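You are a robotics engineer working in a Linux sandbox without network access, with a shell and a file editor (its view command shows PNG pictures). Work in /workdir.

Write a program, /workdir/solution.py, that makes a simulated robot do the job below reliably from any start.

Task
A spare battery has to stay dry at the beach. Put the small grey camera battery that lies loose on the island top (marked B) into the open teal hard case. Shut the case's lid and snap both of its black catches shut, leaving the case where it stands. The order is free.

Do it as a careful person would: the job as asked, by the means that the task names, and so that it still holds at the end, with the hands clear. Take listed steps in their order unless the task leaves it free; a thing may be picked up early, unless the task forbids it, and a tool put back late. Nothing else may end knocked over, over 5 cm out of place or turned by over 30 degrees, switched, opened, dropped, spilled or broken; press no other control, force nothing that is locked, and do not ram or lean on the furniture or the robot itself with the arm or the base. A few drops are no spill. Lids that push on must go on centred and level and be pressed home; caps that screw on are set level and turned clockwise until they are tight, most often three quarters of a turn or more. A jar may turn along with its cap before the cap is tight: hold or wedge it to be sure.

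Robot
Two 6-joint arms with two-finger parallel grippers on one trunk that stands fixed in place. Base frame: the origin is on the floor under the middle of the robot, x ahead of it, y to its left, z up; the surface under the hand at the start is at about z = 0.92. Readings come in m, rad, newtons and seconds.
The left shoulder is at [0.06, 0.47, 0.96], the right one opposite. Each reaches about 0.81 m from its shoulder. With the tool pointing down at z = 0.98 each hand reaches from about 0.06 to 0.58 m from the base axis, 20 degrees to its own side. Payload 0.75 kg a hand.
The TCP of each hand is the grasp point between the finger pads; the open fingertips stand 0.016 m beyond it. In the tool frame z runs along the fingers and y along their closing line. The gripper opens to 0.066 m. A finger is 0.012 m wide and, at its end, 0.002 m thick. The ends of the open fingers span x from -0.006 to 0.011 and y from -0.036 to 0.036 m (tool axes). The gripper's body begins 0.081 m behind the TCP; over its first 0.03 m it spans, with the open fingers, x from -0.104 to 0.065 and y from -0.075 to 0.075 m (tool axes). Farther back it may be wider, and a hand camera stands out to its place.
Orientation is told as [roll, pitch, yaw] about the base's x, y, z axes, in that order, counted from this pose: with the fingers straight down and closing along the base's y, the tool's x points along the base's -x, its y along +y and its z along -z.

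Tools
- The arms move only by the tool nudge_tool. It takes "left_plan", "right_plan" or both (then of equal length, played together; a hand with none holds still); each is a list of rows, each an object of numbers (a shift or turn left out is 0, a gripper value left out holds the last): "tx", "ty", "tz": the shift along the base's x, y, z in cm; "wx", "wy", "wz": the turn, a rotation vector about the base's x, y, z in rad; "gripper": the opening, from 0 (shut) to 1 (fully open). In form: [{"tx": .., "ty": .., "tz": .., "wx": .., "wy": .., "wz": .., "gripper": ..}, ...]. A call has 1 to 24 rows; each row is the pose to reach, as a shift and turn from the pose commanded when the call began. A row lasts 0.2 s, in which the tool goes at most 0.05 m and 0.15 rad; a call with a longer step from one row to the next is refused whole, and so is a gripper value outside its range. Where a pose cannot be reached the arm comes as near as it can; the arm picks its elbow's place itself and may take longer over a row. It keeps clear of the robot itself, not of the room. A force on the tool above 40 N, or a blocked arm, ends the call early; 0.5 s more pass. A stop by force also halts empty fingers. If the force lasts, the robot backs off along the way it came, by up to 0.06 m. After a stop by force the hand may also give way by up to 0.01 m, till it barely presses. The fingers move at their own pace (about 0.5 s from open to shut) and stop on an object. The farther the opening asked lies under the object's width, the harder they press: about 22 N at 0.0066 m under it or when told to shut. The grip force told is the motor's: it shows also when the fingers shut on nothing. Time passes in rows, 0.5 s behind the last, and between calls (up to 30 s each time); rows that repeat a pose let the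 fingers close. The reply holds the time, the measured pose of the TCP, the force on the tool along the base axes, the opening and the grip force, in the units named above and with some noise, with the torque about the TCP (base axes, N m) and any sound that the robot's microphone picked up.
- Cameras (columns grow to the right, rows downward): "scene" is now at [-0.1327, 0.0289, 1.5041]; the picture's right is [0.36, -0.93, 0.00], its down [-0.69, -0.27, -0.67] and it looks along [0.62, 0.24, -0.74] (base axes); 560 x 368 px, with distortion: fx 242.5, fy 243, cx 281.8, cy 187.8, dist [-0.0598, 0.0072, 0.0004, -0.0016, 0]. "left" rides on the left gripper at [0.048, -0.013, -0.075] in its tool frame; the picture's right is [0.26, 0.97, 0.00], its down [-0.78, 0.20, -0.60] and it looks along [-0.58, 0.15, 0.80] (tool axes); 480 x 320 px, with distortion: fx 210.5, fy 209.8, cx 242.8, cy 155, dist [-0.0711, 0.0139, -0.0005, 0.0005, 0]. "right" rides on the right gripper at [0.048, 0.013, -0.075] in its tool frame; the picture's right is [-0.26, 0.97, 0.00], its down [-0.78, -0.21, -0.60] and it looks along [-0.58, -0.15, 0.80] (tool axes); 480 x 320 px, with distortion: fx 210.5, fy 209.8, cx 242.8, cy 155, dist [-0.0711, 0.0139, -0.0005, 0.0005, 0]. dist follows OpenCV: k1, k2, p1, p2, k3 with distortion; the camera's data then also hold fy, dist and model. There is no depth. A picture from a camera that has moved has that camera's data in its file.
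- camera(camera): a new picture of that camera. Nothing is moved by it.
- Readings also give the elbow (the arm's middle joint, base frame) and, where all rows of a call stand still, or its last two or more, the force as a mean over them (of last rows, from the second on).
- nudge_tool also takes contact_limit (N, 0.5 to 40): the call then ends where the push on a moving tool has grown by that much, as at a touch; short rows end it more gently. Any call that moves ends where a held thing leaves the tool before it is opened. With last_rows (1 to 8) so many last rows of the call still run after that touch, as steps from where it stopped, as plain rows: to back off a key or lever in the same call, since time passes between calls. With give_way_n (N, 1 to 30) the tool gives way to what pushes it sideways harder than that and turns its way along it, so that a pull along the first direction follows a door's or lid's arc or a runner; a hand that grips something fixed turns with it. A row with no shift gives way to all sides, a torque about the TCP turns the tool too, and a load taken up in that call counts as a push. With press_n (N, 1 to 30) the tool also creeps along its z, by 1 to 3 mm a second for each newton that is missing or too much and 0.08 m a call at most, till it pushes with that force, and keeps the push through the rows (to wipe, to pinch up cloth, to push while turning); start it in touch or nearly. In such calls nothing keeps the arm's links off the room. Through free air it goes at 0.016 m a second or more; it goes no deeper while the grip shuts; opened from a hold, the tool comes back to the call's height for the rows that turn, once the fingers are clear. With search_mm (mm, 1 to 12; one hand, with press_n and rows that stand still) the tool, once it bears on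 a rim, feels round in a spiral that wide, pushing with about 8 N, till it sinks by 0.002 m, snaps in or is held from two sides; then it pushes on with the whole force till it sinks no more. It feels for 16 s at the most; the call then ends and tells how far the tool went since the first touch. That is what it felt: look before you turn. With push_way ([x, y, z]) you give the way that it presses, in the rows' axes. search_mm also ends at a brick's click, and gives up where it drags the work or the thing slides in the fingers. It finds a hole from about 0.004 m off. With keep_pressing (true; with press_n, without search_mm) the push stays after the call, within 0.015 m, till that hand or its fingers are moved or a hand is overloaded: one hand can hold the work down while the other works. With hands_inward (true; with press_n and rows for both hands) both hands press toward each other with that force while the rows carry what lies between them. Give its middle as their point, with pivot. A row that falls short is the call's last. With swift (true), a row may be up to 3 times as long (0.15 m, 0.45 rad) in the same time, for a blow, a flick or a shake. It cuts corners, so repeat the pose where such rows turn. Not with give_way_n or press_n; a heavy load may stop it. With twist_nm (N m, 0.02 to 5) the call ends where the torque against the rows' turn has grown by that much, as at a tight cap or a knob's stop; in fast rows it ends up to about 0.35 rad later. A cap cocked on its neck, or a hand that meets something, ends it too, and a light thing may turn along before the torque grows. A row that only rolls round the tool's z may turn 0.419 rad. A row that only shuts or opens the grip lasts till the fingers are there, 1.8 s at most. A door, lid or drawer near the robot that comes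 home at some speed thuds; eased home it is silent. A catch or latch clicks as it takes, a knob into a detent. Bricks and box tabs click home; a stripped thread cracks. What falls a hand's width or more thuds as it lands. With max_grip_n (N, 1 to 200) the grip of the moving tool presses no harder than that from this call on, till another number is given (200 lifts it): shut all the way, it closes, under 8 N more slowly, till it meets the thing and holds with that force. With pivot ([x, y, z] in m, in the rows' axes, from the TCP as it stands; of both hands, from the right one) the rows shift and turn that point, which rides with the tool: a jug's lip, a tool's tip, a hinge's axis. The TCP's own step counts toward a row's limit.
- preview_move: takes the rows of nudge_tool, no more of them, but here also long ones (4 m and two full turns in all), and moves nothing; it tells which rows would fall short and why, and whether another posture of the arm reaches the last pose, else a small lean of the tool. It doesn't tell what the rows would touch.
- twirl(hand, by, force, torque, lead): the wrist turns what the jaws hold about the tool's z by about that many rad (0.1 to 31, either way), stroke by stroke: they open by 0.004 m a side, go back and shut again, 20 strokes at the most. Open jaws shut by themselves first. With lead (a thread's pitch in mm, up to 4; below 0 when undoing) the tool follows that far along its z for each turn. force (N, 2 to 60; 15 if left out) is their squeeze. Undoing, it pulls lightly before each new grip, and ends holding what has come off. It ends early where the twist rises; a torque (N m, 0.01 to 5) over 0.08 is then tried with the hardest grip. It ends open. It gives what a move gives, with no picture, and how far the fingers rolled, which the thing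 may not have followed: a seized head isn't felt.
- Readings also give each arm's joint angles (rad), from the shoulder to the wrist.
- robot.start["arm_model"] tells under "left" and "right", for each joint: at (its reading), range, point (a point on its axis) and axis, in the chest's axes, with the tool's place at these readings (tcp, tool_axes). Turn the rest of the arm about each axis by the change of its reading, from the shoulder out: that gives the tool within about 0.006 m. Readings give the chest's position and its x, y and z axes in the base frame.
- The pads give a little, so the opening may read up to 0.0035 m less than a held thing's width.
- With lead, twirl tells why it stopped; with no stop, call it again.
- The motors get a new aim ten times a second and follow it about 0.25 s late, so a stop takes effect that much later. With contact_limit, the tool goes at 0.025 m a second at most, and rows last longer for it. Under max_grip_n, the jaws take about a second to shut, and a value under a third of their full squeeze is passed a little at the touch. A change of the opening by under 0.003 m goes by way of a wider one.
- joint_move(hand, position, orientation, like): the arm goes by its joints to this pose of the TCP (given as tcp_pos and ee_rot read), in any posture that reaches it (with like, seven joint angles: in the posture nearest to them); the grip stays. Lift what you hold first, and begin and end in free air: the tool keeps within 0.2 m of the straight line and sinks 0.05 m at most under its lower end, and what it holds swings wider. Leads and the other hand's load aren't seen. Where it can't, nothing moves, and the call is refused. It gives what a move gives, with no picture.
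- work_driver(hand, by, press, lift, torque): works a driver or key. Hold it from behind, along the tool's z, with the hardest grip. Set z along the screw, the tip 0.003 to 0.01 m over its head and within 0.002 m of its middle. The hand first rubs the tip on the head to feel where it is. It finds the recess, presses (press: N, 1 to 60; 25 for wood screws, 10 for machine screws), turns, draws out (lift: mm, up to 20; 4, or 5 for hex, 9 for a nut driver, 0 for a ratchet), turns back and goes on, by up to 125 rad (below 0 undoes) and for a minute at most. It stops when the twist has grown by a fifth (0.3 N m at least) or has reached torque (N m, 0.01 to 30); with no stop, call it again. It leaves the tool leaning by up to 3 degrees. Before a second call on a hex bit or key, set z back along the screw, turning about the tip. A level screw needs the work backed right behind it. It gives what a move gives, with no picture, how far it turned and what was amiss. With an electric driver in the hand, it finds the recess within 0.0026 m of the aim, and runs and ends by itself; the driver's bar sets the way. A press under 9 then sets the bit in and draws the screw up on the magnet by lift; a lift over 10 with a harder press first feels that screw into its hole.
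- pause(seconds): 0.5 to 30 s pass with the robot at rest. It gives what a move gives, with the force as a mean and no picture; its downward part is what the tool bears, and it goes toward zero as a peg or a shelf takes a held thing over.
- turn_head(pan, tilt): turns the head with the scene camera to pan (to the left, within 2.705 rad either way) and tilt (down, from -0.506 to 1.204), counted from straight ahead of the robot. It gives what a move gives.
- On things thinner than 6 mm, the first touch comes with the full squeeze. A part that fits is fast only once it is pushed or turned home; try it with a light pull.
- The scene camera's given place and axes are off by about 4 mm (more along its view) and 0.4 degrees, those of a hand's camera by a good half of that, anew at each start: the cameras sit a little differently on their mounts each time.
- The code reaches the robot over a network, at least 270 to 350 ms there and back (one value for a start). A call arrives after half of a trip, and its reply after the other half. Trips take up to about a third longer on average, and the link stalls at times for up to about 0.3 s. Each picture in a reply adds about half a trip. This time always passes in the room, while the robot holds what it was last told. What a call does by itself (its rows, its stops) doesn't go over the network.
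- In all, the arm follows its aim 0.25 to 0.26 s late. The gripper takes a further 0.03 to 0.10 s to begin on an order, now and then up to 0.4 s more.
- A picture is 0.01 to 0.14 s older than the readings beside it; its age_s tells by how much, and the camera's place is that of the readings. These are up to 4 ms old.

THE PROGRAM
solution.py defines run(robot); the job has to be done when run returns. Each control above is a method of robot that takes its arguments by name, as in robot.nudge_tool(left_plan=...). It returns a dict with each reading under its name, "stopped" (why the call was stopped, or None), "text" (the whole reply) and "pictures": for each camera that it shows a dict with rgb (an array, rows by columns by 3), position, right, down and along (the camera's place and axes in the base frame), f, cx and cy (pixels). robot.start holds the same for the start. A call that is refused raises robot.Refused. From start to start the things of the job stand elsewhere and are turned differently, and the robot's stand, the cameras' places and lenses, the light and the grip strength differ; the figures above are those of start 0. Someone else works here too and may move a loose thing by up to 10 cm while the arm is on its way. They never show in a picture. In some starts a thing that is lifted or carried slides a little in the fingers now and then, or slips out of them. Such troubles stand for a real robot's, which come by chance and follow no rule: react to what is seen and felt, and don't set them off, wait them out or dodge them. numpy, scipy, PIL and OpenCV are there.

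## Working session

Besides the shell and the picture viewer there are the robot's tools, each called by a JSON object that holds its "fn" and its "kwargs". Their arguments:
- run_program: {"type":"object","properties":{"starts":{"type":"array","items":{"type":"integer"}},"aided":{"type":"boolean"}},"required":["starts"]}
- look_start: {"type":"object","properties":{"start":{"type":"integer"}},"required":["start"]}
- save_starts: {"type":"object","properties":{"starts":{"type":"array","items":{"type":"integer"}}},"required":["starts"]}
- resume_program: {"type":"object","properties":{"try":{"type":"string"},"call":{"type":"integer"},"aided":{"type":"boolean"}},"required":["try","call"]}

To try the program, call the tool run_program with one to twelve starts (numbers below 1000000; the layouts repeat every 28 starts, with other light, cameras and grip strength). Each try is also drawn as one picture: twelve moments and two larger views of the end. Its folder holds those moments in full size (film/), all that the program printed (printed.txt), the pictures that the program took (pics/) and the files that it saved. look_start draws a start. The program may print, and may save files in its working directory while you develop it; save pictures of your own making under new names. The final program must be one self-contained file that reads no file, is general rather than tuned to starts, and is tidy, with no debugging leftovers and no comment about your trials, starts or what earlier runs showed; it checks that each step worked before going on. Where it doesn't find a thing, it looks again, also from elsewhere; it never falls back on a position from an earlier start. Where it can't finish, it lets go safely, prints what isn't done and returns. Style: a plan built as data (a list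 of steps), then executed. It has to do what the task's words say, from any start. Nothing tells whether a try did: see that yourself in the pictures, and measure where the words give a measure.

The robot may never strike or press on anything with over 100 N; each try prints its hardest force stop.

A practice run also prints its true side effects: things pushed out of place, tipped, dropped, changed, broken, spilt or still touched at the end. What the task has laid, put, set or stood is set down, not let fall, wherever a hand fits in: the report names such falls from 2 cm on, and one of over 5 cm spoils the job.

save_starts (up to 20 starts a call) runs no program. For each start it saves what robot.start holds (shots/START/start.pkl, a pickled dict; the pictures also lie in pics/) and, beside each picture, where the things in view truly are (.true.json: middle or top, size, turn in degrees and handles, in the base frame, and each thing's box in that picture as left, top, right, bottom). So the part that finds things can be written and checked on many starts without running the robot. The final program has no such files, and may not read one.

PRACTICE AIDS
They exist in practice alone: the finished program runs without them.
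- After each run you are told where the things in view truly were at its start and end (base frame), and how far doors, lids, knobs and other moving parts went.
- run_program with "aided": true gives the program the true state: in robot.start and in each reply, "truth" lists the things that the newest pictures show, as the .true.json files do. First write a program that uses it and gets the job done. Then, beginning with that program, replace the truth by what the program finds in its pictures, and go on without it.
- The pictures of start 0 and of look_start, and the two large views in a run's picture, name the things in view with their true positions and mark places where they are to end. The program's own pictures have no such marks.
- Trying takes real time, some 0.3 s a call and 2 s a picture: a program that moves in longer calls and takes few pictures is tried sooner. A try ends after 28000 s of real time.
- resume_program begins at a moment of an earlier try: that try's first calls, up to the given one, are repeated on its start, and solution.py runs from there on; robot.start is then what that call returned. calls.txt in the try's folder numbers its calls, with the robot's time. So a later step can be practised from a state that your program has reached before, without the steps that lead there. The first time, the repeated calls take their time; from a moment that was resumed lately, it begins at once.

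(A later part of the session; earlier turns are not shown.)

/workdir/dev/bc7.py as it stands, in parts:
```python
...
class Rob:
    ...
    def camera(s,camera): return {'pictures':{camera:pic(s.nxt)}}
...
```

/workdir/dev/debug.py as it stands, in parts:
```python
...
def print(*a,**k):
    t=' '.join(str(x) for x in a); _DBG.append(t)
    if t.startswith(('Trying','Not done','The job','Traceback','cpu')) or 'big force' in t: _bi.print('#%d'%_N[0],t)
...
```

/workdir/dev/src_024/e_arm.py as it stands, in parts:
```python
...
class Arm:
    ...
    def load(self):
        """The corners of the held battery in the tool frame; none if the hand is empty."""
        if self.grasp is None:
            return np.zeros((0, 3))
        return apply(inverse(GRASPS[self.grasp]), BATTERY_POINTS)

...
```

```bash
cd /workdir && sed -n 1,48p runs/044_start19600/dbg.txt | cut -c1-220; echo ......; grep -n "" runs/044_start19605/dbg.txt | sed -n 1,135p | cut -c1-200
```

```text
== #0 get_ready
   #1 go_to left err [-0.5  0.5  2.1]
   #3 go_to right err [-1.   0.9  1.9]
 #8 fit q [1.0, 1.0, 1.0, 1.0] hand shift case 0.554 0.239 23.7 ang [100.8  80.   80. ] err [9.6 7.1] -0.3 true 100.4 80.0 80.0
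== #8 move_battery
   label 0.87
 #8 battery True stance [0] 0.351 -0.070 hand shift err [6.2 4.3 0. ] -1 tilt 0
  path left cost 0.0 heading 180 lean 30 open 0.066
   #10 go_to left err [ -3.    1.7 -10.4]
   label 0.87
 #11 battery True stance [0] 0.350 -0.071 hand shift [3.4 3.6 1.5] err [4.8 2.8 0. ] 0 tilt 0
   #13 glide {'step': 0.04} err [-0.9 -0.1 -0.3]
   label 0.79
 #14 battery True stance [0] 0.346 -0.074 hand shift [ 3.6  2.5 -0.3] err [0.7 0.4 0. ] 4 tilt 0
   #17 settle err [-0.1  0.9 -1.3]
   #20 glide {'touching': True} err [-0.4  0.2  2.7]
   #21 grip 0.000 -> 0.0350 33N
   #22 glide {'step': 0.04} err [-0.2 -1.  -5.6]
  path left cost 3.2 heading -135 lean 30 open 0.052
   #24 go_to left err [2.5 3.4 9.1]
 #25 fit q [0.75, 0.4] hand shift [ 9.4 -1.4 -1. ] case 0.549 0.236 24.4 ang [100.7  80.6  80. ] err [4.2 4.4] 0.4 true 100.4 80.0 80.0 dq[  9.   5.  -9.  -4.  -6. 119.]
   #26 big force left [31.6, -9.5, 5.1]
   #27 settle err [-0.4 -1.3 -0.1]
   #30 glide {'step': 0.02} err [-0.3  0.   3.5]
   #31 glide {'step': 0.02, 'touching': True} err [ 0.7 -0.9  3.5]
   #32 grip 0.052 -> 0.0517 0N
   #35 glide {'step': 0.025} err [-0.  -0.3  1. ]
   #36 grip 0.066 -> 0.0663 0N
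 #37 fit q [0.76, 0.76] hand shift [ 0.5 -0.3 -0.3] case 0.548 0.236 24.3 ang [100.7  80.8  80. ] err [4.7 4.4] 0.3 true 100.6 80.0 80.0 dq[  9.   5.  -8.  -5.  -7. 120.]
   in tray True
   #38 go_to left err [-3.9  3.5 11.3]
 #40 fit q [1.0, 1.0, 1.0, 0.45] hand shift case 0.550 0.237 23.8 ang [100.9  80.8  80. ] err [6.4 5.4] -0.2 true 100.6 80.0 80.0
== #40 shut_lid
  path left cost 0.1 heading -30 lean 20 open 0.000
   #42 go_to left err [-3.6  0.4 -4.7]
 #43 fit q [0.98, 0.98] hand shift [ 1.9  3.3 -1.3] case 0.548 0.237 24.4 ang [100.9  80.8  80. ] err [4.5 4.7] 0.4 true 100.6 80.0 80.0 dq[ 13.   4.  -4. -10.  -1. 129.]
   #46 glide {'step': 0.03} err [0.1 0.4 0. ]
   #46 settle err [0.1 0.4 0. ]
   #47 nudge_tool ['heard: thud']
   #48 glide {'step': 0.08} err [ 1.   0.1 -4.6]
   #49 go_to left err [ 0.7  1.  10.3]
 #51 fit q [0.56, 1.0, 1.0, 1.0] hand shift case 0.549 0.237 23.6 ang [-0.3 80.8 80. ] err [5.3 4.8] -0.4 true -0.0 80.0 80.0
== #51 raise_catch
  path left cost 1.4 heading -90 lean 50 open 0.066
   #53 go_to left err [ -4.1  -2.6 -14.5]
 #54 fit q [0.94, 0.94] hand shift [ 2.2 -1.   0.7] case 0.548 0.236 24.1 ang [-0.1 80.4 80.4] err [4.7 4. ] 0.1 true -0.0 80.0 80.0 dq[ 13.   6.  -7. -13.  -0. 137.]
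   #56 glide {'step': 0.03} err [ 0.2 -0.5  0.1]
 #57 fit q [0.86, 0.86] hand shift [-0.  -0.2 -0.1] case 0.548 0.236 24.0 ang [-0.1 79.7 80.3] err [4.8 4.2] 0.0 true -0.0 80.0 80.0 dq[ 14.   8.  -8. -16.   0. 138.]
......
1:== #0 get_ready
2:   #1 go_to left err [-0.8  1.5  2.7]
3:   #3 go_to right err [-1.1  0.8  2.2]
4: #8 fit q [0.96, 0.96, 0.96, 0.96] hand shift case 0.389 0.129 145.7 ang [101.6  80.1  80.8] err [ 2.3 13.6] 0.7 true 100.4 80.0 80.0
5:== #8 move_battery
6:   label 0.68
7: #8 battery False stance [0] 0.000 0.000 hand shift err [-603.   29.    0.] -82 tilt 0
8:  path left cost 0.2 heading -30 lean 20 open 0.066
9:   #10 go_to left err [ -3.8  -2.8 -14.1]
10: #11 fit q [0.93, 0.35] hand shift [  6.4 -13.5  -0.3] case 0.387 0.126 145.9 ang [101.2  80.1  80.7] err [-0.6 10.5] 0.9 true 100.4 80.0 80.0 dq[12. -1. -4. 22. 37. 23.]
11:   label 0.41
12: #11 battery False stance [0] 0.000 0.000 hand shift [0. 0. 0.] err [-603.   29.    0.] -82 tilt 0
13:  path left cost 0.2 heading -30 lean 10 open 0.066
14:   #12 go_to left err [ 1.9  1.9 -0.3]
15: #13 fit q [0.88, 0.88] hand shift [-0.8  0.6 -0.3] case 0.387 0.125 146.1 ang [101.3  80.2  80.7] err [-0.1 10.3] 1.1 true 100.4 80.0 80.0 dq[12. -1. -2. 18. 30. 27.]
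16:   label 0.43
17: #13 battery False stance [0] 0.000 0.000 hand shift [0. 0. 0.] err [-603.   29.    0.] -82 tilt 0
18:  path right cost 0.2 heading 30 lean 20 open 0.066
19:   #14 go_to left err [1.1 0.5 8.9]
20:   #17 go_to right err [ 0.6 -6.2 -3.9]
21: #18 fit q [0.0, 0.0] hand shift [0. 0. 0.] case 0.387 0.125 146.1 ang [101.3  80.2  80.7] err [-0.1 10.3] 1.1 true 100.4 80.0 80.0 dq[0. 0. 0. 0. 0. 0.]
22: #18 fit q [0.96] hand shift [14.3 -3.2 31.8] case 0.393 0.122 147.4 ang [101.2  80.1  80.8] err [5.5 6.6] 2.4 true 100.4 80.0 80.0 dq[ 26. -32. -34. -40. -37. -34.]
23:   label 0.55
24: #18 battery False stance [0] 0.000 0.000 hand shift [0. 0. 0.] err [-603.   29.    0.] -82 tilt 0
25:  path right cost 0.1 heading 60 lean 10 open 0.066
26:   #19 go_to right err [0.8 0.8 2.2]
27: #20 fit q [0.51, 0.51] hand shift [0. 0. 0.] case 0.393 0.122 147.4 ang [101.2  80.1  80.8] err [5.5 6.6] 2.4 true 100.4 80.0 80.0 dq[ 26. -32. -34. -40. -37. -34.]
28: #20 fit q [0.5] hand shift [0. 0. 0.] case 0.393 0.122 147.4 ang [101.2  80.1  80.8] err [5.5 6.6] 2.4 true 100.4 80.0 80.0 dq[ 26. -32. -34. -40. -37. -34.]
29:   label 0.56
30: #20 battery False stance [0] 0.000 0.000 hand shift [0. 0. 0.] err [-603.   29.    0.] -82 tilt 0
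31:  path left cost 0.3 heading -60 lean 20 open 0.066
32:   #21 go_to right err [ 0.3 -0.1  3.2]
33:   #24 go_to left err [ -6.3  -8.7 -12.8]
34: #25 fit q [0.9, 0.9] hand shift [-0.3 -1.5 -0.4] case 0.392 0.122 146.7 ang [101.1  80.2  80.8] err [4.5 7.1] 1.7 true 100.4 80.0 80.0 dq[13.  2. -4. 22. 18.  6.]
35:   label 0.42
36: #25 battery False stance [0] 0.000 0.000 hand shift [0. 0. 0.] err [-603.   29.    0.] -82 tilt 0
37:  path left cost 0.0 heading -75 lean 0 open 0.066
38:   #26 go_to left err [ 2.7 -3.7 -2.5]
39: #27 fit q [0.94, 0.94] hand shift [ 0.1  2.4 -1.8] case 0.394 0.121 147.0 ang [101.   80.2  80.9] err [6.6 6. ] 2.0 true 100.4 80.0 80.0 dq[11.  5. -2. 17.  5. 13.]
40:   label 0.46
41: #27 battery False stance [0] 0.000 0.000 hand shift [0. 0. 0.] err [-603.   29.    0.] -82 tilt 0
42:  path right cost 0.1 heading 30 lean 10 open 0.066
43:   #28 go_to left err [-2.2  4.1 10.5]
44:   #31 go_to right err [-2.  -0.1 -4.6]
45: #32 fit q [0.0, 0.0] hand shift [0. 0. 0.] case 0.394 0.121 147.0 ang [101.   80.2  80.9] err [6.6 6. ] 2.0 true 100.4 80.0 80.0 dq[ 25. -32. -33. -43. -35. -31.]
46: #32 fit q [0.0] hand shift [0. 0. 0.] case 0.394 0.121 147.0 ang [101.   80.2  80.9] err [6.6 6. ] 2.0 true 100.4 80.0 80.0 dq[ 25. -32. -33. -43. -35. -31.]
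47:   label 0.48
48: #32 battery False stance [0] 0.000 0.000 hand shift [0. 0. 0.] err [-603.   29.    0.] -82 tilt 0
49:  path right cost 0.0 heading 30 lean 0 open 0.066
50:   #33 go_to right err [4.5 1.8 2.9]
51: #34 fit q [0.0, 0.0] hand shift [0. 0. 0.] case 0.394 0.121 147.0 ang [101.   80.2  80.9] err [6.6 6. ] 2.0 true 100.4 80.0 80.0 dq[ 25. -32. -33. -43. -35. -31.]
52: #34 fit q [0.0] hand shift [0. 0. 0.] case 0.394 0.121 147.0 ang [101.   80.2  80.9] err [6.6 6. ] 2.0 true 100.4 80.0 80.0 dq[ 25. -32. -33. -43. -35. -31.]
53:   label 0.62
54: #34 battery False stance [0] 0.000 0.000 hand shift [0. 0. 0.] err [-603.   29.    0.] -82 tilt 0
55:  path left cost 0.1 heading 15 lean 10 open 0.066
56:   #35 go_to right err [-2.2  0.8  1.5]
57:   #38 go_to left err [-4.2 -2.9 -4.4]
58: #39 fit q [0.0, 0.0] hand shift [0. 0. 0.] case 0.394 0.121 147.0 ang [101.   80.2  80.9] err [6.6 6. ] 2.0 true 100.4 80.0 80.0 dq[11.  5. -2. 17.  5. 13.]
59: #39 fit q [0.0] hand shift [0. 0. 0.] case 0.394 0.121 147.0 ang [101.   80.2  80.9] err [6.6 6. ] 2.0 true 100.4 80.0 80.0 dq[11.  5. -2. 17.  5. 13.]
60:   label 0.47
61: #39 battery False stance [0] 0.000 0.000 hand shift [0. 0. 0.] err [-603.   29.    0.] -82 tilt 0
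62:  path left cost 0.0 heading -30 lean 0 open 0.066
63:   #40 go_to left err [2.5 0.  5.4]
64: #41 fit q [0.93, 0.93] hand shift [1.9 2.5 2.8] case 0.394 0.123 146.8 ang [101.1  80.3  82.2] err [7.1 7.8] 1.8 true 100.4 80.0 80.0 dq[ 10.   6. -13.  21.  23.  15.]
65:   label 0.45
66: #41 battery False stance [0] 0.000 0.000 hand shift [0. 0. 0.] err [-603.   29.    0.] -82 tilt 0
67:Trying to put the battery into the case: the battery is not to be seen.
68:== #41 recover
69:   #42 grip 0.066 -> 0.0660 0N
70:   #43 glide {'step': 0.08} err [-0.3 -0.1 -2.7]
71:   #44 go_to left err [-2.2  0.8  3.3]
72: #46 fit q [0.97, 0.97, 0.97, 0.97] hand shift case 0.392 0.123 145.8 ang [101.4  80.5  82.7] err [4.8 7.6] 0.8 true 100.4 80.0 80.0
73:== #46 move_battery
74:   label 0.65
75: #46 battery False stance [0] 0.000 0.000 hand shift err [-603.   29.    0.] -82 tilt 0
76:  path left cost 0.3 heading 0 lean 20 open 0.066
77:   #48 go_to left err [ -4.1  -0.3 -11.8]
78: #49 fit q [0.78, 0.78] hand shift [-0.6  0.6 -2. ] case 0.392 0.123 145.7 ang [101.5  80.5  82.8] err [5.1 8.2] 0.7 true 100.4 80.0 80.0 dq[  8.  12. -16.  28.  26.  19.]
79:   label 0.43
80: #49 battery False stance [0] 0.000 0.000 hand shift [0. 0. 0.] err [-603.   29.    0.] -82 tilt 0
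81:  path right cost 0.3 heading 60 lean 20 open 0.066
82:   #50 go_to left err [ 1.9 -1.2 10.4]
83:   #53 go_to right err [-3.  -0.  -6.3]
84: #54 fit q [0.97, 0.62] hand shift [-0.9 31.4 11.4] case 0.393 0.131 146.5 ang [101.8  80.4  82.8] err [ 6.1 16.3] 1.5 true 100.4 80.0 80.0 dq[ -5. -58. -39. -16.  49. -33.]
85:   label 0.64
86: #54 battery False stance [0] 0.000 0.000 hand shift [0. 0. 0.] err [-603.   29.    0.] -82 tilt 0
87:  path right cost 0.1 heading 30 lean 10 open 0.066
88:   #55 go_to right err [0.  4.7 2. ]
89: #56 fit q [0.66, 0.3] hand shift [  3.5  -9.3 -23. ] case 0.392 0.131 145.0 ang [101.5  80.5  83.5] err [ 4.7 16.3] -0.0 true 100.4 80.0 80.0 dq[ -9. -22. -10.  56.  39. -66.]
90:   label 0.77
91: #56 battery True stance [0] 0.623 -0.016 hand shift [-623.1   15.9    0. ] err [20.1 13.1  0. ] -1 tilt 0
92:  path right cost 0.0 heading -20 lean 50 open 0.066
93:   #57 go_to right err [-2.3 -4.2 -0.8]
94:   label 0.58
95: #58 battery True stance [0] 0.622 -0.008 hand shift [  5.4 -13.3  -3.2] err [19.  21.1  0. ] 1 tilt 0
96:   #60 glide {'step': 0.04} err [ 0.2 -0.3 -0.8]
97:   label 0.47
98: #61 battery False stance [0] 0.622 -0.008 hand shift [0. 0. 0.] err [19.  21.1  0. ] 1 tilt 0
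99:Trying to put the battery into the case: the battery is not where it was.
100:== #61 recover
101:   #62 grip 0.066 -> 0.0659 0N
102:   #63 glide {'step': 0.08} err [  2.2   2.5 -11.4]
103:   #64 go_to right err [-5.4 -4.2  9. ]
104: #66 fit q [0.96, 0.96, 0.96, 0.96] hand shift case 0.393 0.127 145.9 ang [101.6  80.7  83.9] err [ 6.  12.3] 0.9 true 100.4 80.0 80.0
105:== #66 move_battery
106:   label 0.67
107: #66 battery False stance [0] 0.622 -0.008 hand shift err [18.9 21.2  0. ] 1 tilt 0
108:  path left cost 0.4 heading -15 lean 20 open 0.066
109:   #68 go_to left err [-5.9 -3.7 -3.2]
110: #69 fit q [0.89, 0.89] hand shift [0.1 1.5 1.1] case 0.394 0.128 145.8 ang [101.7  80.7  83.9] err [ 6.9 12.7] 0.8 true 100.4 80.0 80.0 dq[ 18.   6. -10.  25.  27.  25.]
111:   label 0.47
112: #69 battery False stance [0] 0.622 -0.008 hand shift [ 0. -0.  0.] err [19.1 20.8  0. ] 1 tilt 0
113:  path right cost 0.3 heading 15 lean 20 open 0.066
114:   #70 go_to left err [ 1.3 -0.8  9.1]
115:   #73 go_to right err [-0.4  1.9 -9.2]
116: #74 fit q [0.0, 1.0] hand shift [-6.5 -0.1  0.3] case 0.393 0.128 145.6 ang [101.7  80.7  83.9] err [ 6.3 13. ] 0.6 true 100.4 80.0 80.0 dq[-23. -19.  -5.  38.  27. -80.]
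117:   label 0.79
118: #74 battery True stance [0] 0.629 -0.022 hand shift [-6.4 12.6  0. ] err [26.  7.  0.] -1 tilt 0
119:  path right cost 0.0 heading -20 lean 50 open 0.066
120:   #75 go_to right err [-1.1 -1.3 -2.7]
121:   label 0.71
122: #76 battery True stance [0] 0.610 -0.024 hand shift [21.8 -1.8 -6.7] err [7.3 5.  0. ] 0 tilt 0
123:   #78 glide {'step': 0.04} err [ 0.4  0.7 -0.1]
124:   label 0.75
125: #79 battery True stance [0] 0.612 -0.022 hand shift [-1.3 -1.1 -2.4] err [8.7 6.9 0. ] 0 tilt 0
126:   #80 settle err [ 0.3  0.5 -0.8]
127:   #83 glide {'touching': True} err [ 1.5 -0.6  4.5]
128:   #84 grip 0.000 -> 0.0364 33N
129:   #85 glide {'step': 0.04} err [-1.   0.5 -9.9]
130:  path right cost 2.0 heading 115 lean 35 open 0.052
131:   #86 go_to right err [ 3.5 -0.2  9. ]
132:   #87 settle err [0.  0.7 1.3]
133:   #88 glide {'step': 0.02} err [-1.5 -0.1  0.9]
134:   #89 glide {'step': 0.02, 'touching': True} err [-0.1  1.3 -0.1]
135:   #90 grip 0.052 -> 0.0516 0N
```

```bash
cd /workdir && cat > /tmp/f.py <<'E'
import pickle,sys,numpy as np
np.set_printoptions(precision=2,suppress=True,linewidth=200)
L,F=pickle.load(open(sys.argv[1]+'/log.pkl','rb'))
a,b=int(sys.argv[2]),int(sys.argv[3]); h=sys.argv[4]
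for n,name,k,r,bel in L:
    if a<=n<=b and name!='camera':
        rows=k.get(h+'_plan',[])
        print(n,len(rows),'tcp',np.array(r[h+'_tcp_pos']).round(3),'F',np.array(r[h+'_contact_force']),'|F| %.0f'%np.linalg.norm(r[h+'_contact_force']),'q',np.array(r[h+'_joint angles']),'w %.3f'%r[h+'_grip_width'],r['stopped'])
E
python3 /tmp/f.py runs/044_start19600 9 34 left; echo; python3 /tmp/f.py runs/044_start19600 95 102 left
```

```text
9 8 tcp [0.19 0.31 1.18] F [-4.4  5.5 -9.7] |F| 12 q [ 0.87 -0.45  0.    1.6  -0.01  1.95  0.02] w 0.066 None
10 13 tcp [ 0.36 -0.01  1.02] F [-15.8  19.2  -8.2] |F| 26 q [ 0.86  0.56  0.    0.97  0.44  1.34 -1.01] w 0.066 None
12 2 tcp [ 0.36 -0.03  1.  ] F [-15.8  20.2  -4.9] |F| 26 q [ 0.9   0.61  0.    0.96  0.43  1.28 -0.97] w 0.066 None
13 2 tcp [ 0.35 -0.06  0.98] F [-14.9  20.7  -4.1] |F| 26 q [ 0.94  0.67  0.    0.93  0.43  1.22 -0.92] w 0.066 None
15 2 tcp [ 0.35 -0.06  0.97] F [ 18.2 -24.8   2.9] |F| 31 q [ 0.96  0.66  0.    0.98  0.4   1.15 -0.83] w 0.066 None
16 1 tcp [ 0.35 -0.06  0.98] F [  8.  -10.3  -4.6] |F| 14 q [ 0.96  0.64  0.    0.98  0.39  1.16 -0.82] w 0.066 None
17 1 tcp [ 0.35 -0.06  0.98] F [ 0.3 -0.5 -7.6] |F| 8 q [ 0.96  0.64  0.    0.98  0.39  1.16 -0.83] w 0.066 None
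18 3 tcp [ 0.35 -0.07  0.98] F [ 5.4 -5.4  5.8] |F| 10 q [ 0.97  0.64  0.    0.98  0.39  1.13 -0.83] w 0.066 None
19 4 tcp [ 0.34 -0.07  0.95] F [-3.8  6.4  2.4] |F| 8 q [ 0.97  0.68  0.    1.01  0.41  1.09 -0.85] w 0.066 None
20 3 tcp [ 0.34 -0.07  0.94] F [-13.4  21.7  -0.9] |F| 26 q [ 0.98  0.7   0.    1.    0.4   1.08 -0.84] w 0.066 None
21 1 tcp [ 0.34 -0.07  0.94] F [-8.7 12.6  0.7] |F| 15 q [ 0.98  0.7   0.    0.99  0.4   1.08 -0.84] w 0.035 None
22 3 tcp [ 0.34 -0.08  0.96] F [-3.2  7.9 -8.8] |F| 12 q [ 0.98  0.7   0.    0.91  0.38  1.16 -0.8 ] w 0.035 None
23 24 tcp [0.44 0.19 1.21] F [-21.8  10.  -19.7] |F| 31 q [ 0.44  0.29  0.    0.77  0.49  1.73 -1.33] w 0.035 None
24 11 tcp [0.54 0.23 1.02] F [-0.6  0.6  4.3] |F| 4 q [ 0.27  0.68  0.    0.77  0.53  1.72 -1.57] w 0.035 None
26 3 tcp [0.53 0.23 1.  ] F [31.6 -9.5  5.1] |F| 33 q [ 0.29  0.66  0.    0.87  0.52  1.68 -1.49] w 0.035 None
27 2 tcp [0.53 0.23 1.01] F [ 5.3 -1.7 -5.6] |F| 8 q [ 0.29  0.64  0.    0.86  0.52  1.68 -1.47] w 0.035 None
28 3 tcp [0.53 0.23 0.99] F [29.8 -8.3  4.6] |F| 31 q [ 0.29  0.63  0.    0.94  0.51  1.62 -1.51] w 0.035 None
29 3 tcp [0.53 0.23 0.98] F [ 7.5 -2.4  5.2] |F| 9 q [ 0.29  0.63  0.    0.98  0.52  1.58 -1.54] w 0.035 None
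30 4 tcp [0.53 0.23 0.96] F [ 4.1 -0.4  5.7] |F| 7 q [ 0.29  0.64  0.    1.04  0.52  1.51 -1.58] w 0.035 None
31 2 tcp [0.53 0.23 0.94] F [13.2 -2.4 13.1] |F| 19 q [ 0.29  0.65  0.    1.08  0.53  1.48 -1.6 ] w 0.035 None
32 1 tcp [0.53 0.23 0.94] F [4.8 0.6 8.4] |F| 10 q [ 0.29  0.65  0.    1.08  0.53  1.48 -1.6 ] w 0.052 None
33 4 tcp [0.53 0.23 0.96] F [-4.9  1.3 -8.7] |F| 10 q [ 0.29  0.65  0.    1.03  0.52  1.53 -1.56] w 0.052 None
34 3 tcp [0.53 0.23 0.98] F [-2.4 -1.5 -9.7] |F| 10 q [ 0.29  0.64  0.    0.95  0.52  1.6  -1.52] w 0.052 None

95 3 tcp [0.66 0.24 0.98] F [-27.2   3.5  -1.8] |F| 27 q [0.11 0.87 0.   0.79 1.02 1.24 0.23] w 0.066 None
96 3 tcp [0.66 0.23 0.96] F [-31.6   4.5  -2. ] |F| 32 q [0.13 0.91 0.   0.76 1.02 1.23 0.26] w 0.066 None
97 3 tcp [0.66 0.22 0.96] F [-30.6   4.8   0. ] |F| 31 q [0.15 0.94 0.   0.73 1.02 1.22 0.27] w 0.066 None
98 3 tcp [0.66 0.22 0.96] F [30.4 -4.5  1.1] |F| 31 q [0.14 0.93 0.   0.76 1.07 1.22 0.24] w 0.066 None
99 5 tcp [0.66 0.22 0.96] F [35.4 -4.8 -2.1] |F| 36 q [0.13 0.93 0.   0.77 1.11 1.24 0.23] w 0.066 None
100 5 tcp [0.66 0.22 0.98] F [15.1 -2.5 -5.3] |F| 16 q [0.12 0.91 0.   0.77 1.16 1.23 0.2 ] w 0.066 None
101 4 tcp [0.66 0.22 1.  ] F [-2.5 -0.2 -7.2] |F| 8 q [0.12 0.89 0.   0.78 1.2  1.23 0.18] w 0.066 None
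102 4 tcp [0.66 0.22 1.01] F [32.  -4.8 -2. ] |F| 32 q [0.11 0.88 0.   0.79 1.25 1.23 0.16] w 0.066 None
```

```bash
cd /workdir && cat > solution.py <<'E'
def run(robot):
    s = robot.start
    print(s["text"][:900])
    for name in ("left", "right", "scene"):
        r = robot.camera(camera=name)
    t = r.get("truth") or []
    if isinstance(t, dict): t = t.get("things", [])
    for x in t:
        if x["name"] == "camera battery": print(x)
E
```

```text
(no output)
```

{"fn": "resume_program", "kwargs": {"try": "043_start19600", "call": 20, "aided": true}}

```text
start 19600: the program ran to its end; ended at 47 s after 3 calls; force stops 0; side effects: none; picture: runs/045_start19600/film.png
truly, at the start (base frame, m): camera battery middle [0.345, -0.074, 0.929], turned 77.0 degrees; hard case middle [0.549, 0.234, 0.945], turned 114.0 degrees; hard case lid middle [0.464, 0.197, 1.037], turned to 100.4 degrees (shut 0.0, open 120.0); left case catch middle [0.651, 0.219, 0.948], turned to 80.0 degrees (shut 0.0, open 80.0); right case catch middle [0.607, 0.32, 0.948], turned to 80.0 degrees (shut 0.0, open 80.0); tripod leg middle [0.64, -0.457, 0.95], turned to -0.0 degrees (shut -60.0, open 60.0); tripod leg middle [0.672, -0.442, 0.996], turned to -0.0 degrees (shut -60.0, open 60.0); tripod leg middle [0.705, -0.426, 1.042], turned to -0.0 degrees (shut -60.0, open 60.0); tripod head middle [0.722, -0.434, 1.132], turned to 12.0 degrees (shut -45.0, open 45.0); flexible tripod middle [0.73, -0.422, 1.096], turned -90.0 degrees
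truly, at the end (base frame, m): camera battery middle [0.345, -0.074, 0.929], turned 77.0 degrees; hard case lid middle [0.464, 0.197, 1.037], turned to 100.4 degrees (shut 0.0, open 120.0); island top drawer middle [0.476, 0.047, 0.719], slid to 0.0 (shut 0.0, open 0.38); tripod leg middle [0.64, -0.457, 0.95], turned to -0.0 degrees (shut -60.0, open 60.0); phone middle [0.758, -0.225, 0.925], turned -141.0 degrees; tripod leg middle [0.672, -0.442, 0.996], turned to -0.0 degrees (shut -60.0, open 60.0)
truly, parts that move: hard case lid turns from 0 (shut) to 120 (open) degrees: 100.4 at the start, 100.4 to 100.4 on the way, 100.4 at the end; left case catch turns from 0 (shut) to 80 (open) degrees: 80 at the start, 80 to 80 on the way, 80 at the end; right case catch turns from 0 (shut) to 80 (open) degrees: 80 at the start, 80 to 80 on the way, 80 at the end; tripod leg turns from -60 (shut) to 60 (open) degrees: -0 at the start, -0 to -0 on the way, -0 at the end; tripod leg turns from -60 (shut) to 60 (open) degrees: -0 at the start, -0 to -0 on the way, -0 at the end; tripod leg turns from -60 (shut) to 60 (open) degrees: -0 at the start, -0 to -0 on the way, -0 at the end; tripod head turns from -45 (shut) to 45 (open) degrees: 12 at the start, 12 to 12 on the way, 12 at the end; tripod leg turns from -60 (shut) to 60 (open) degrees: -0 at the start, -0 to -0 on the way, -0 at the end
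time: 45.7
left_tcp_pos: [0.3426, -0.0712, 0.9403]
left_ee_rot: [-0.026, -0.522, -1.688]
left_contact_force: [-11.0, 19.9, 3.9]
left_moment: [0.41, 0.48, -0.31]
left_grip_width: 0.066
left_grip_force: 0.0
left_joint angles: [0.976, 0.693, 0.0, 1.009, 0.401, 1.082, -0.846]
left_elbow: [0.1931, 0.2745, 1.152]
right_tcp_pos: [0.2683, -0.471, 1.1747]
right_ee_rot: [0.0, -0.026, -0.002]
right_contact_force: [-1.4, 0.0, -0.3]
right_moment: [0.08, 0.04, -0.01]
right_grip_width: 0.0659
right_grip_force: 0.0
right_joint angles: [-0.005, -0.438, 0.0, 1.606, 0.0, 1.948, -0.003]
right_elbow: [-0.0137, -0.4674, 1.2561]
left joints allow a turn about the tool's z of: [2.094, -3.84]
chest position: [-0.0001, 0.0003, 0.9601]
chest axes: [[1.0, 0.0, 0.0001], [0.0, 1.0, -0.0001], [-0.0001, 0.0001, 1.0]]
head pan, tilt: [0.002, 0.752]
{'name': 'camera battery', 'centre': [0.345, -0.074, 0.929], 'size': [0.052, 0.036, 0.018], 'yaw': 77.0, 'tilt': 0, 'foot_top_z': [0.92, 0.938]}
```

{"fn": "resume_program", "kwargs": {"try": "043_start19600", "call": 21, "aided": true}}

```text
start 19600: the program ran to its end; ended at 49 s after 3 calls; force stops 1, the hardest at 40 N; side effects: none; picture: runs/046_start19600/film.png
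truly, at the start (base frame, m): camera battery middle [0.345, -0.074, 0.929], turned 77.0 degrees; hard case middle [0.549, 0.234, 0.945], turned 114.0 degrees; hard case lid middle [0.464, 0.197, 1.037], turned to 100.4 degrees (shut 0.0, open 120.0); left case catch middle [0.651, 0.219, 0.948], turned to 80.0 degrees (shut 0.0, open 80.0); right case catch middle [0.607, 0.32, 0.948], turned to 80.0 degrees (shut 0.0, open 80.0); tripod leg middle [0.64, -0.457, 0.95], turned to -0.0 degrees (shut -60.0, open 60.0); tripod leg middle [0.672, -0.442, 0.996], turned to -0.0 degrees (shut -60.0, open 60.0); tripod leg middle [0.705, -0.426, 1.042], turned to -0.0 degrees (shut -60.0, open 60.0); tripod head middle [0.722, -0.434, 1.132], turned to 12.0 degrees (shut -45.0, open 45.0); flexible tripod middle [0.73, -0.422, 1.096], turned -90.0 degrees
truly, at the end (base frame, m): camera battery middle [0.342, -0.074, 0.929], turned 76.0 degrees; hard case lid middle [0.464, 0.197, 1.037], turned to 100.4 degrees (shut 0.0, open 120.0); island top drawer middle [0.476, 0.047, 0.719], slid to 0.0 (shut 0.0, open 0.38); tripod leg middle [0.64, -0.457, 0.95], turned to -0.0 degrees (shut -60.0, open 60.0); phone middle [0.758, -0.225, 0.925], turned -141.0 degrees; tripod leg middle [0.672, -0.442, 0.996], turned to -0.0 degrees (shut -60.0, open 60.0)
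truly, parts that move: hard case lid turns from 0 (shut) to 120 (open) degrees: 100.4 at the start, 100.4 to 100.4 on the way, 100.4 at the end; left case catch turns from 0 (shut) to 80 (open) degrees: 80 at the start, 80 to 80 on the way, 80 at the end; right case catch turns from 0 (shut) to 80 (open) degrees: 80 at the start, 80 to 80 on the way, 80 at the end; tripod leg turns from -60 (shut) to 60 (open) degrees: -0 at the start, -0 to -0 on the way, -0 at the end; tripod leg turns from -60 (shut) to 60 (open) degrees: -0 at the start, -0 to -0 on the way, -0 at the end; tripod leg turns from -60 (shut) to 60 (open) degrees: -0 at the start, -0 to -0 on the way, -0 at the end; tripod head turns from -45 (shut) to 45 (open) degrees: 12 at the start, 12 to 12 on the way, 12 at the end; island top drawer slides from 0 (shut) to 380 (open) mm: 0 at the start, 0 to 0 on the way, 0 at the end
time: 47.0
left_tcp_pos: [0.3424, -0.0729, 0.9402]
left_ee_rot: [-0.024, -0.527, -1.691]
left_contact_force: [0.3, -1.3, -0.7]
left_mean force: [-10.47, 20.34, 5.79]
left_moment: [-0.17, -0.15, 0.08]
left_grip_width: 0.0426
left_grip_force: 0.1
left_joint angles: [0.977, 0.695, 0.0, 1.009, 0.407, 1.075, -0.85]
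left_elbow: [0.1925, 0.2744, 1.1523]
right_tcp_pos: [0.2682, -0.4711, 1.1746]
right_ee_rot: [0.0, -0.026, -0.001]
right_contact_force: [-1.2, -0.1, -0.3]
right_mean force: [-1.37, 0.56, -0.45]
right_moment: [0.03, 0.05, 0.01]
right_grip_width: 0.0659
right_grip_force: 0.1
right_joint angles: [-0.005, -0.436, 0.0, 1.606, 0.0, 1.948, -0.003]
right_elbow: [-0.0147, -0.4691, 1.2555]
left joints allow a turn about the tool's z of: [2.094, -3.84]
chest position: [-0.0, 0.0002, 0.9601]
chest axes: [[1.0, 0.0, 0.0], [0.0, 1.0, 0.0], [0.0, 0.0, 1.0]]
head pan, tilt: [0.002, 0.752]
stops so 
{'name': 'camera battery', 'centre': [0.342, -0.074, 0.929], 'size': [0.052, 0.036, 0.018], 'yaw': 76.0, 'tilt': 0, 'foot_top_z': [0.92, 0.938]}
```

{"fn": "resume_program", "kwargs": {"try": "043_start19605", "call": 50, "aided": true}}

```text
start 19605: the program ran to its end; ended at 121 s after 3 calls; force stops 0; side effects: battery is still touched; picture: runs/047_start19605/film.png
truly, at the start (base frame, m): camera battery middle [0.603, -0.029, 0.929], turned 82.0 degrees; hard case middle [0.383, 0.118, 0.945], turned -125.0 degrees; hard case lid middle [0.459, 0.065, 1.037], turned to 100.4 degrees (shut 0.0, open 120.0); left case catch middle [0.342, 0.213, 0.948], turned to 80.0 degrees (shut 0.0, open 80.0); right case catch middle [0.279, 0.123, 0.948], turned to 80.0 degrees (shut 0.0, open 80.0); tripod leg middle [0.64, -0.457, 0.95], turned to -0.0 degrees (shut -60.0, open 60.0); tripod leg middle [0.672, -0.442, 0.996], turned to -0.0 degrees (shut -60.0, open 60.0); tripod leg middle [0.705, -0.426, 1.042], turned to -0.0 degrees (shut -60.0, open 60.0); tripod head middle [0.722, -0.434, 1.132], turned to 12.0 degrees (shut -45.0, open 45.0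); flexible tripod middle [0.73, -0.422, 1.096], turned -90.0 degrees; wallet middle [0.6, 0.456, 0.929], turned -76.0 degrees
truly, at the end (base frame, m): camera battery middle [0.605, -0.03, 0.93], turned 68.0 degrees; hard case middle [0.383, 0.118, 0.945], turned -125.0 degrees; hard case lid middle [0.459, 0.065, 1.037], turned to 100.4 degrees (shut 0.0, open 120.0); left case catch middle [0.342, 0.213, 0.948], turned to 80.0 degrees (shut 0.0, open 80.0); right case catch middle [0.279, 0.123, 0.948], turned to 80.0 degrees (shut 0.0, open 80.0); phone middle [0.758, -0.225, 0.925], turned -141.0 degrees; island top drawer middle [0.476, 0.047, 0.719], slid to 0.0 (shut 0.0, open 0.38); dry pouch middle [0.797, -0.221, 0.931]; rear lens cap middle [0.889, -0.008, 0.926], turned 50.0 degrees; short lens zoom ring middle [0.889, -0.008, 0.965], turned to 0.0 degrees (shut 0.0, open 80.0); short lens middle [0.889, -0.008, 0.971], turned 50.0 degrees; short lens hood middle [0.889, -0.008, 1.032], turned 50.0 degrees; floating key ring middle [0.911, -0.092, 0.931], turned -129.0 degrees; tripod leg middle [0.719, -0.332, 0.952], turned to 0.0 degrees (shut -60.0, open 60.0); tripod leg middle [0.73, -0.352, 1.002], turned to -0.0 degrees (shut -60.0, open 60.0); tripod leg middle [0.732, -0.385, 1.046], turned to -0.0 degrees (shut -60.0, open 60.0)
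truly, parts that move: hard case lid turns from 0 (shut) to 120 (open) degrees: 100.4 at the start, 100.4 to 100.4 on the way, 100.4 at the end; left case catch turns from 0 (shut) to 80 (open) degrees: 80 at the start, 80 to 80 on the way, 80 at the end; right case catch turns from 0 (shut) to 80 (open) degrees: 80 at the start, 80 to 80 on the way, 80 at the end; tripod leg turns from -60 (shut) to 60 (open) degrees: -0 at the start, -0 to -0 on the way, -0 at the end; tripod leg turns from -60 (shut) to 60 (open) degrees: -0 at the start, -0 to -0 on the way, -0 at the end; tripod leg turns from -60 (shut) to 60 (open) degrees: -0 at the start, -0 to -0 on the way, -0 at the end; tripod head turns from -45 (shut) to 45 (open) degrees: 12 at the start, 12 to 12 on the way, 12 at the end; island top drawer slides from 0 (shut) to 380 (open) mm: 0 at the start, 0 to 0 on the way, 0 at the end
time: 119.3
left_tcp_pos: [0.2669, 0.4689, 1.175]
left_ee_rot: [-0.014, -0.039, 0.018]
left_contact_force: [-1.3, 0.7, -0.6]
left_mean force: [-1.14, -0.07, -0.65]
left_moment: [-0.01, -0.02, 0.0]
left_grip_width: 0.066
left_grip_force: 0.1
left_joint angles: [-0.009, -0.449, 0.0, 1.613, 0.016, 1.939, 0.014]
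left_elbow: [-0.0187, 0.4694, 1.2581]
right_tcp_pos: [0.6007, -0.023, 0.9388]
right_ee_rot: [0.059, -0.735, 1.044]
right_contact_force: [-4.2, -3.4, 3.4]
right_mean force: [-6.62, -5.56, 3.6]
right_moment: [-0.21, 0.22, 0.14]
right_grip_width: 0.0352
right_grip_force: 32.9
right_joint angles: [0.593, 0.986, 0.0, 0.548, 0.424, 0.988, -0.595]
right_elbow: [0.2946, -0.3128, 1.0742]
right joints allow a turn about the tool's z of: [3.665, -2.443]
chest position: [0.0, 0.0001, 0.9601]
chest axes: [[1.0, 0.0, 0.0001], [0.0, 1.0, 0.0], [-0.0001, 0.0, 1.0]]
head pan, tilt: [-0.002, 0.75]
{'name': 'camera battery', 'centre': [0.605, -0.03, 0.93], 'size': [0.052, 0.036, 0.018], 'yaw': 68.0, 'tilt': 3, 'foot_top_z': [0.92, 0.94]}
```

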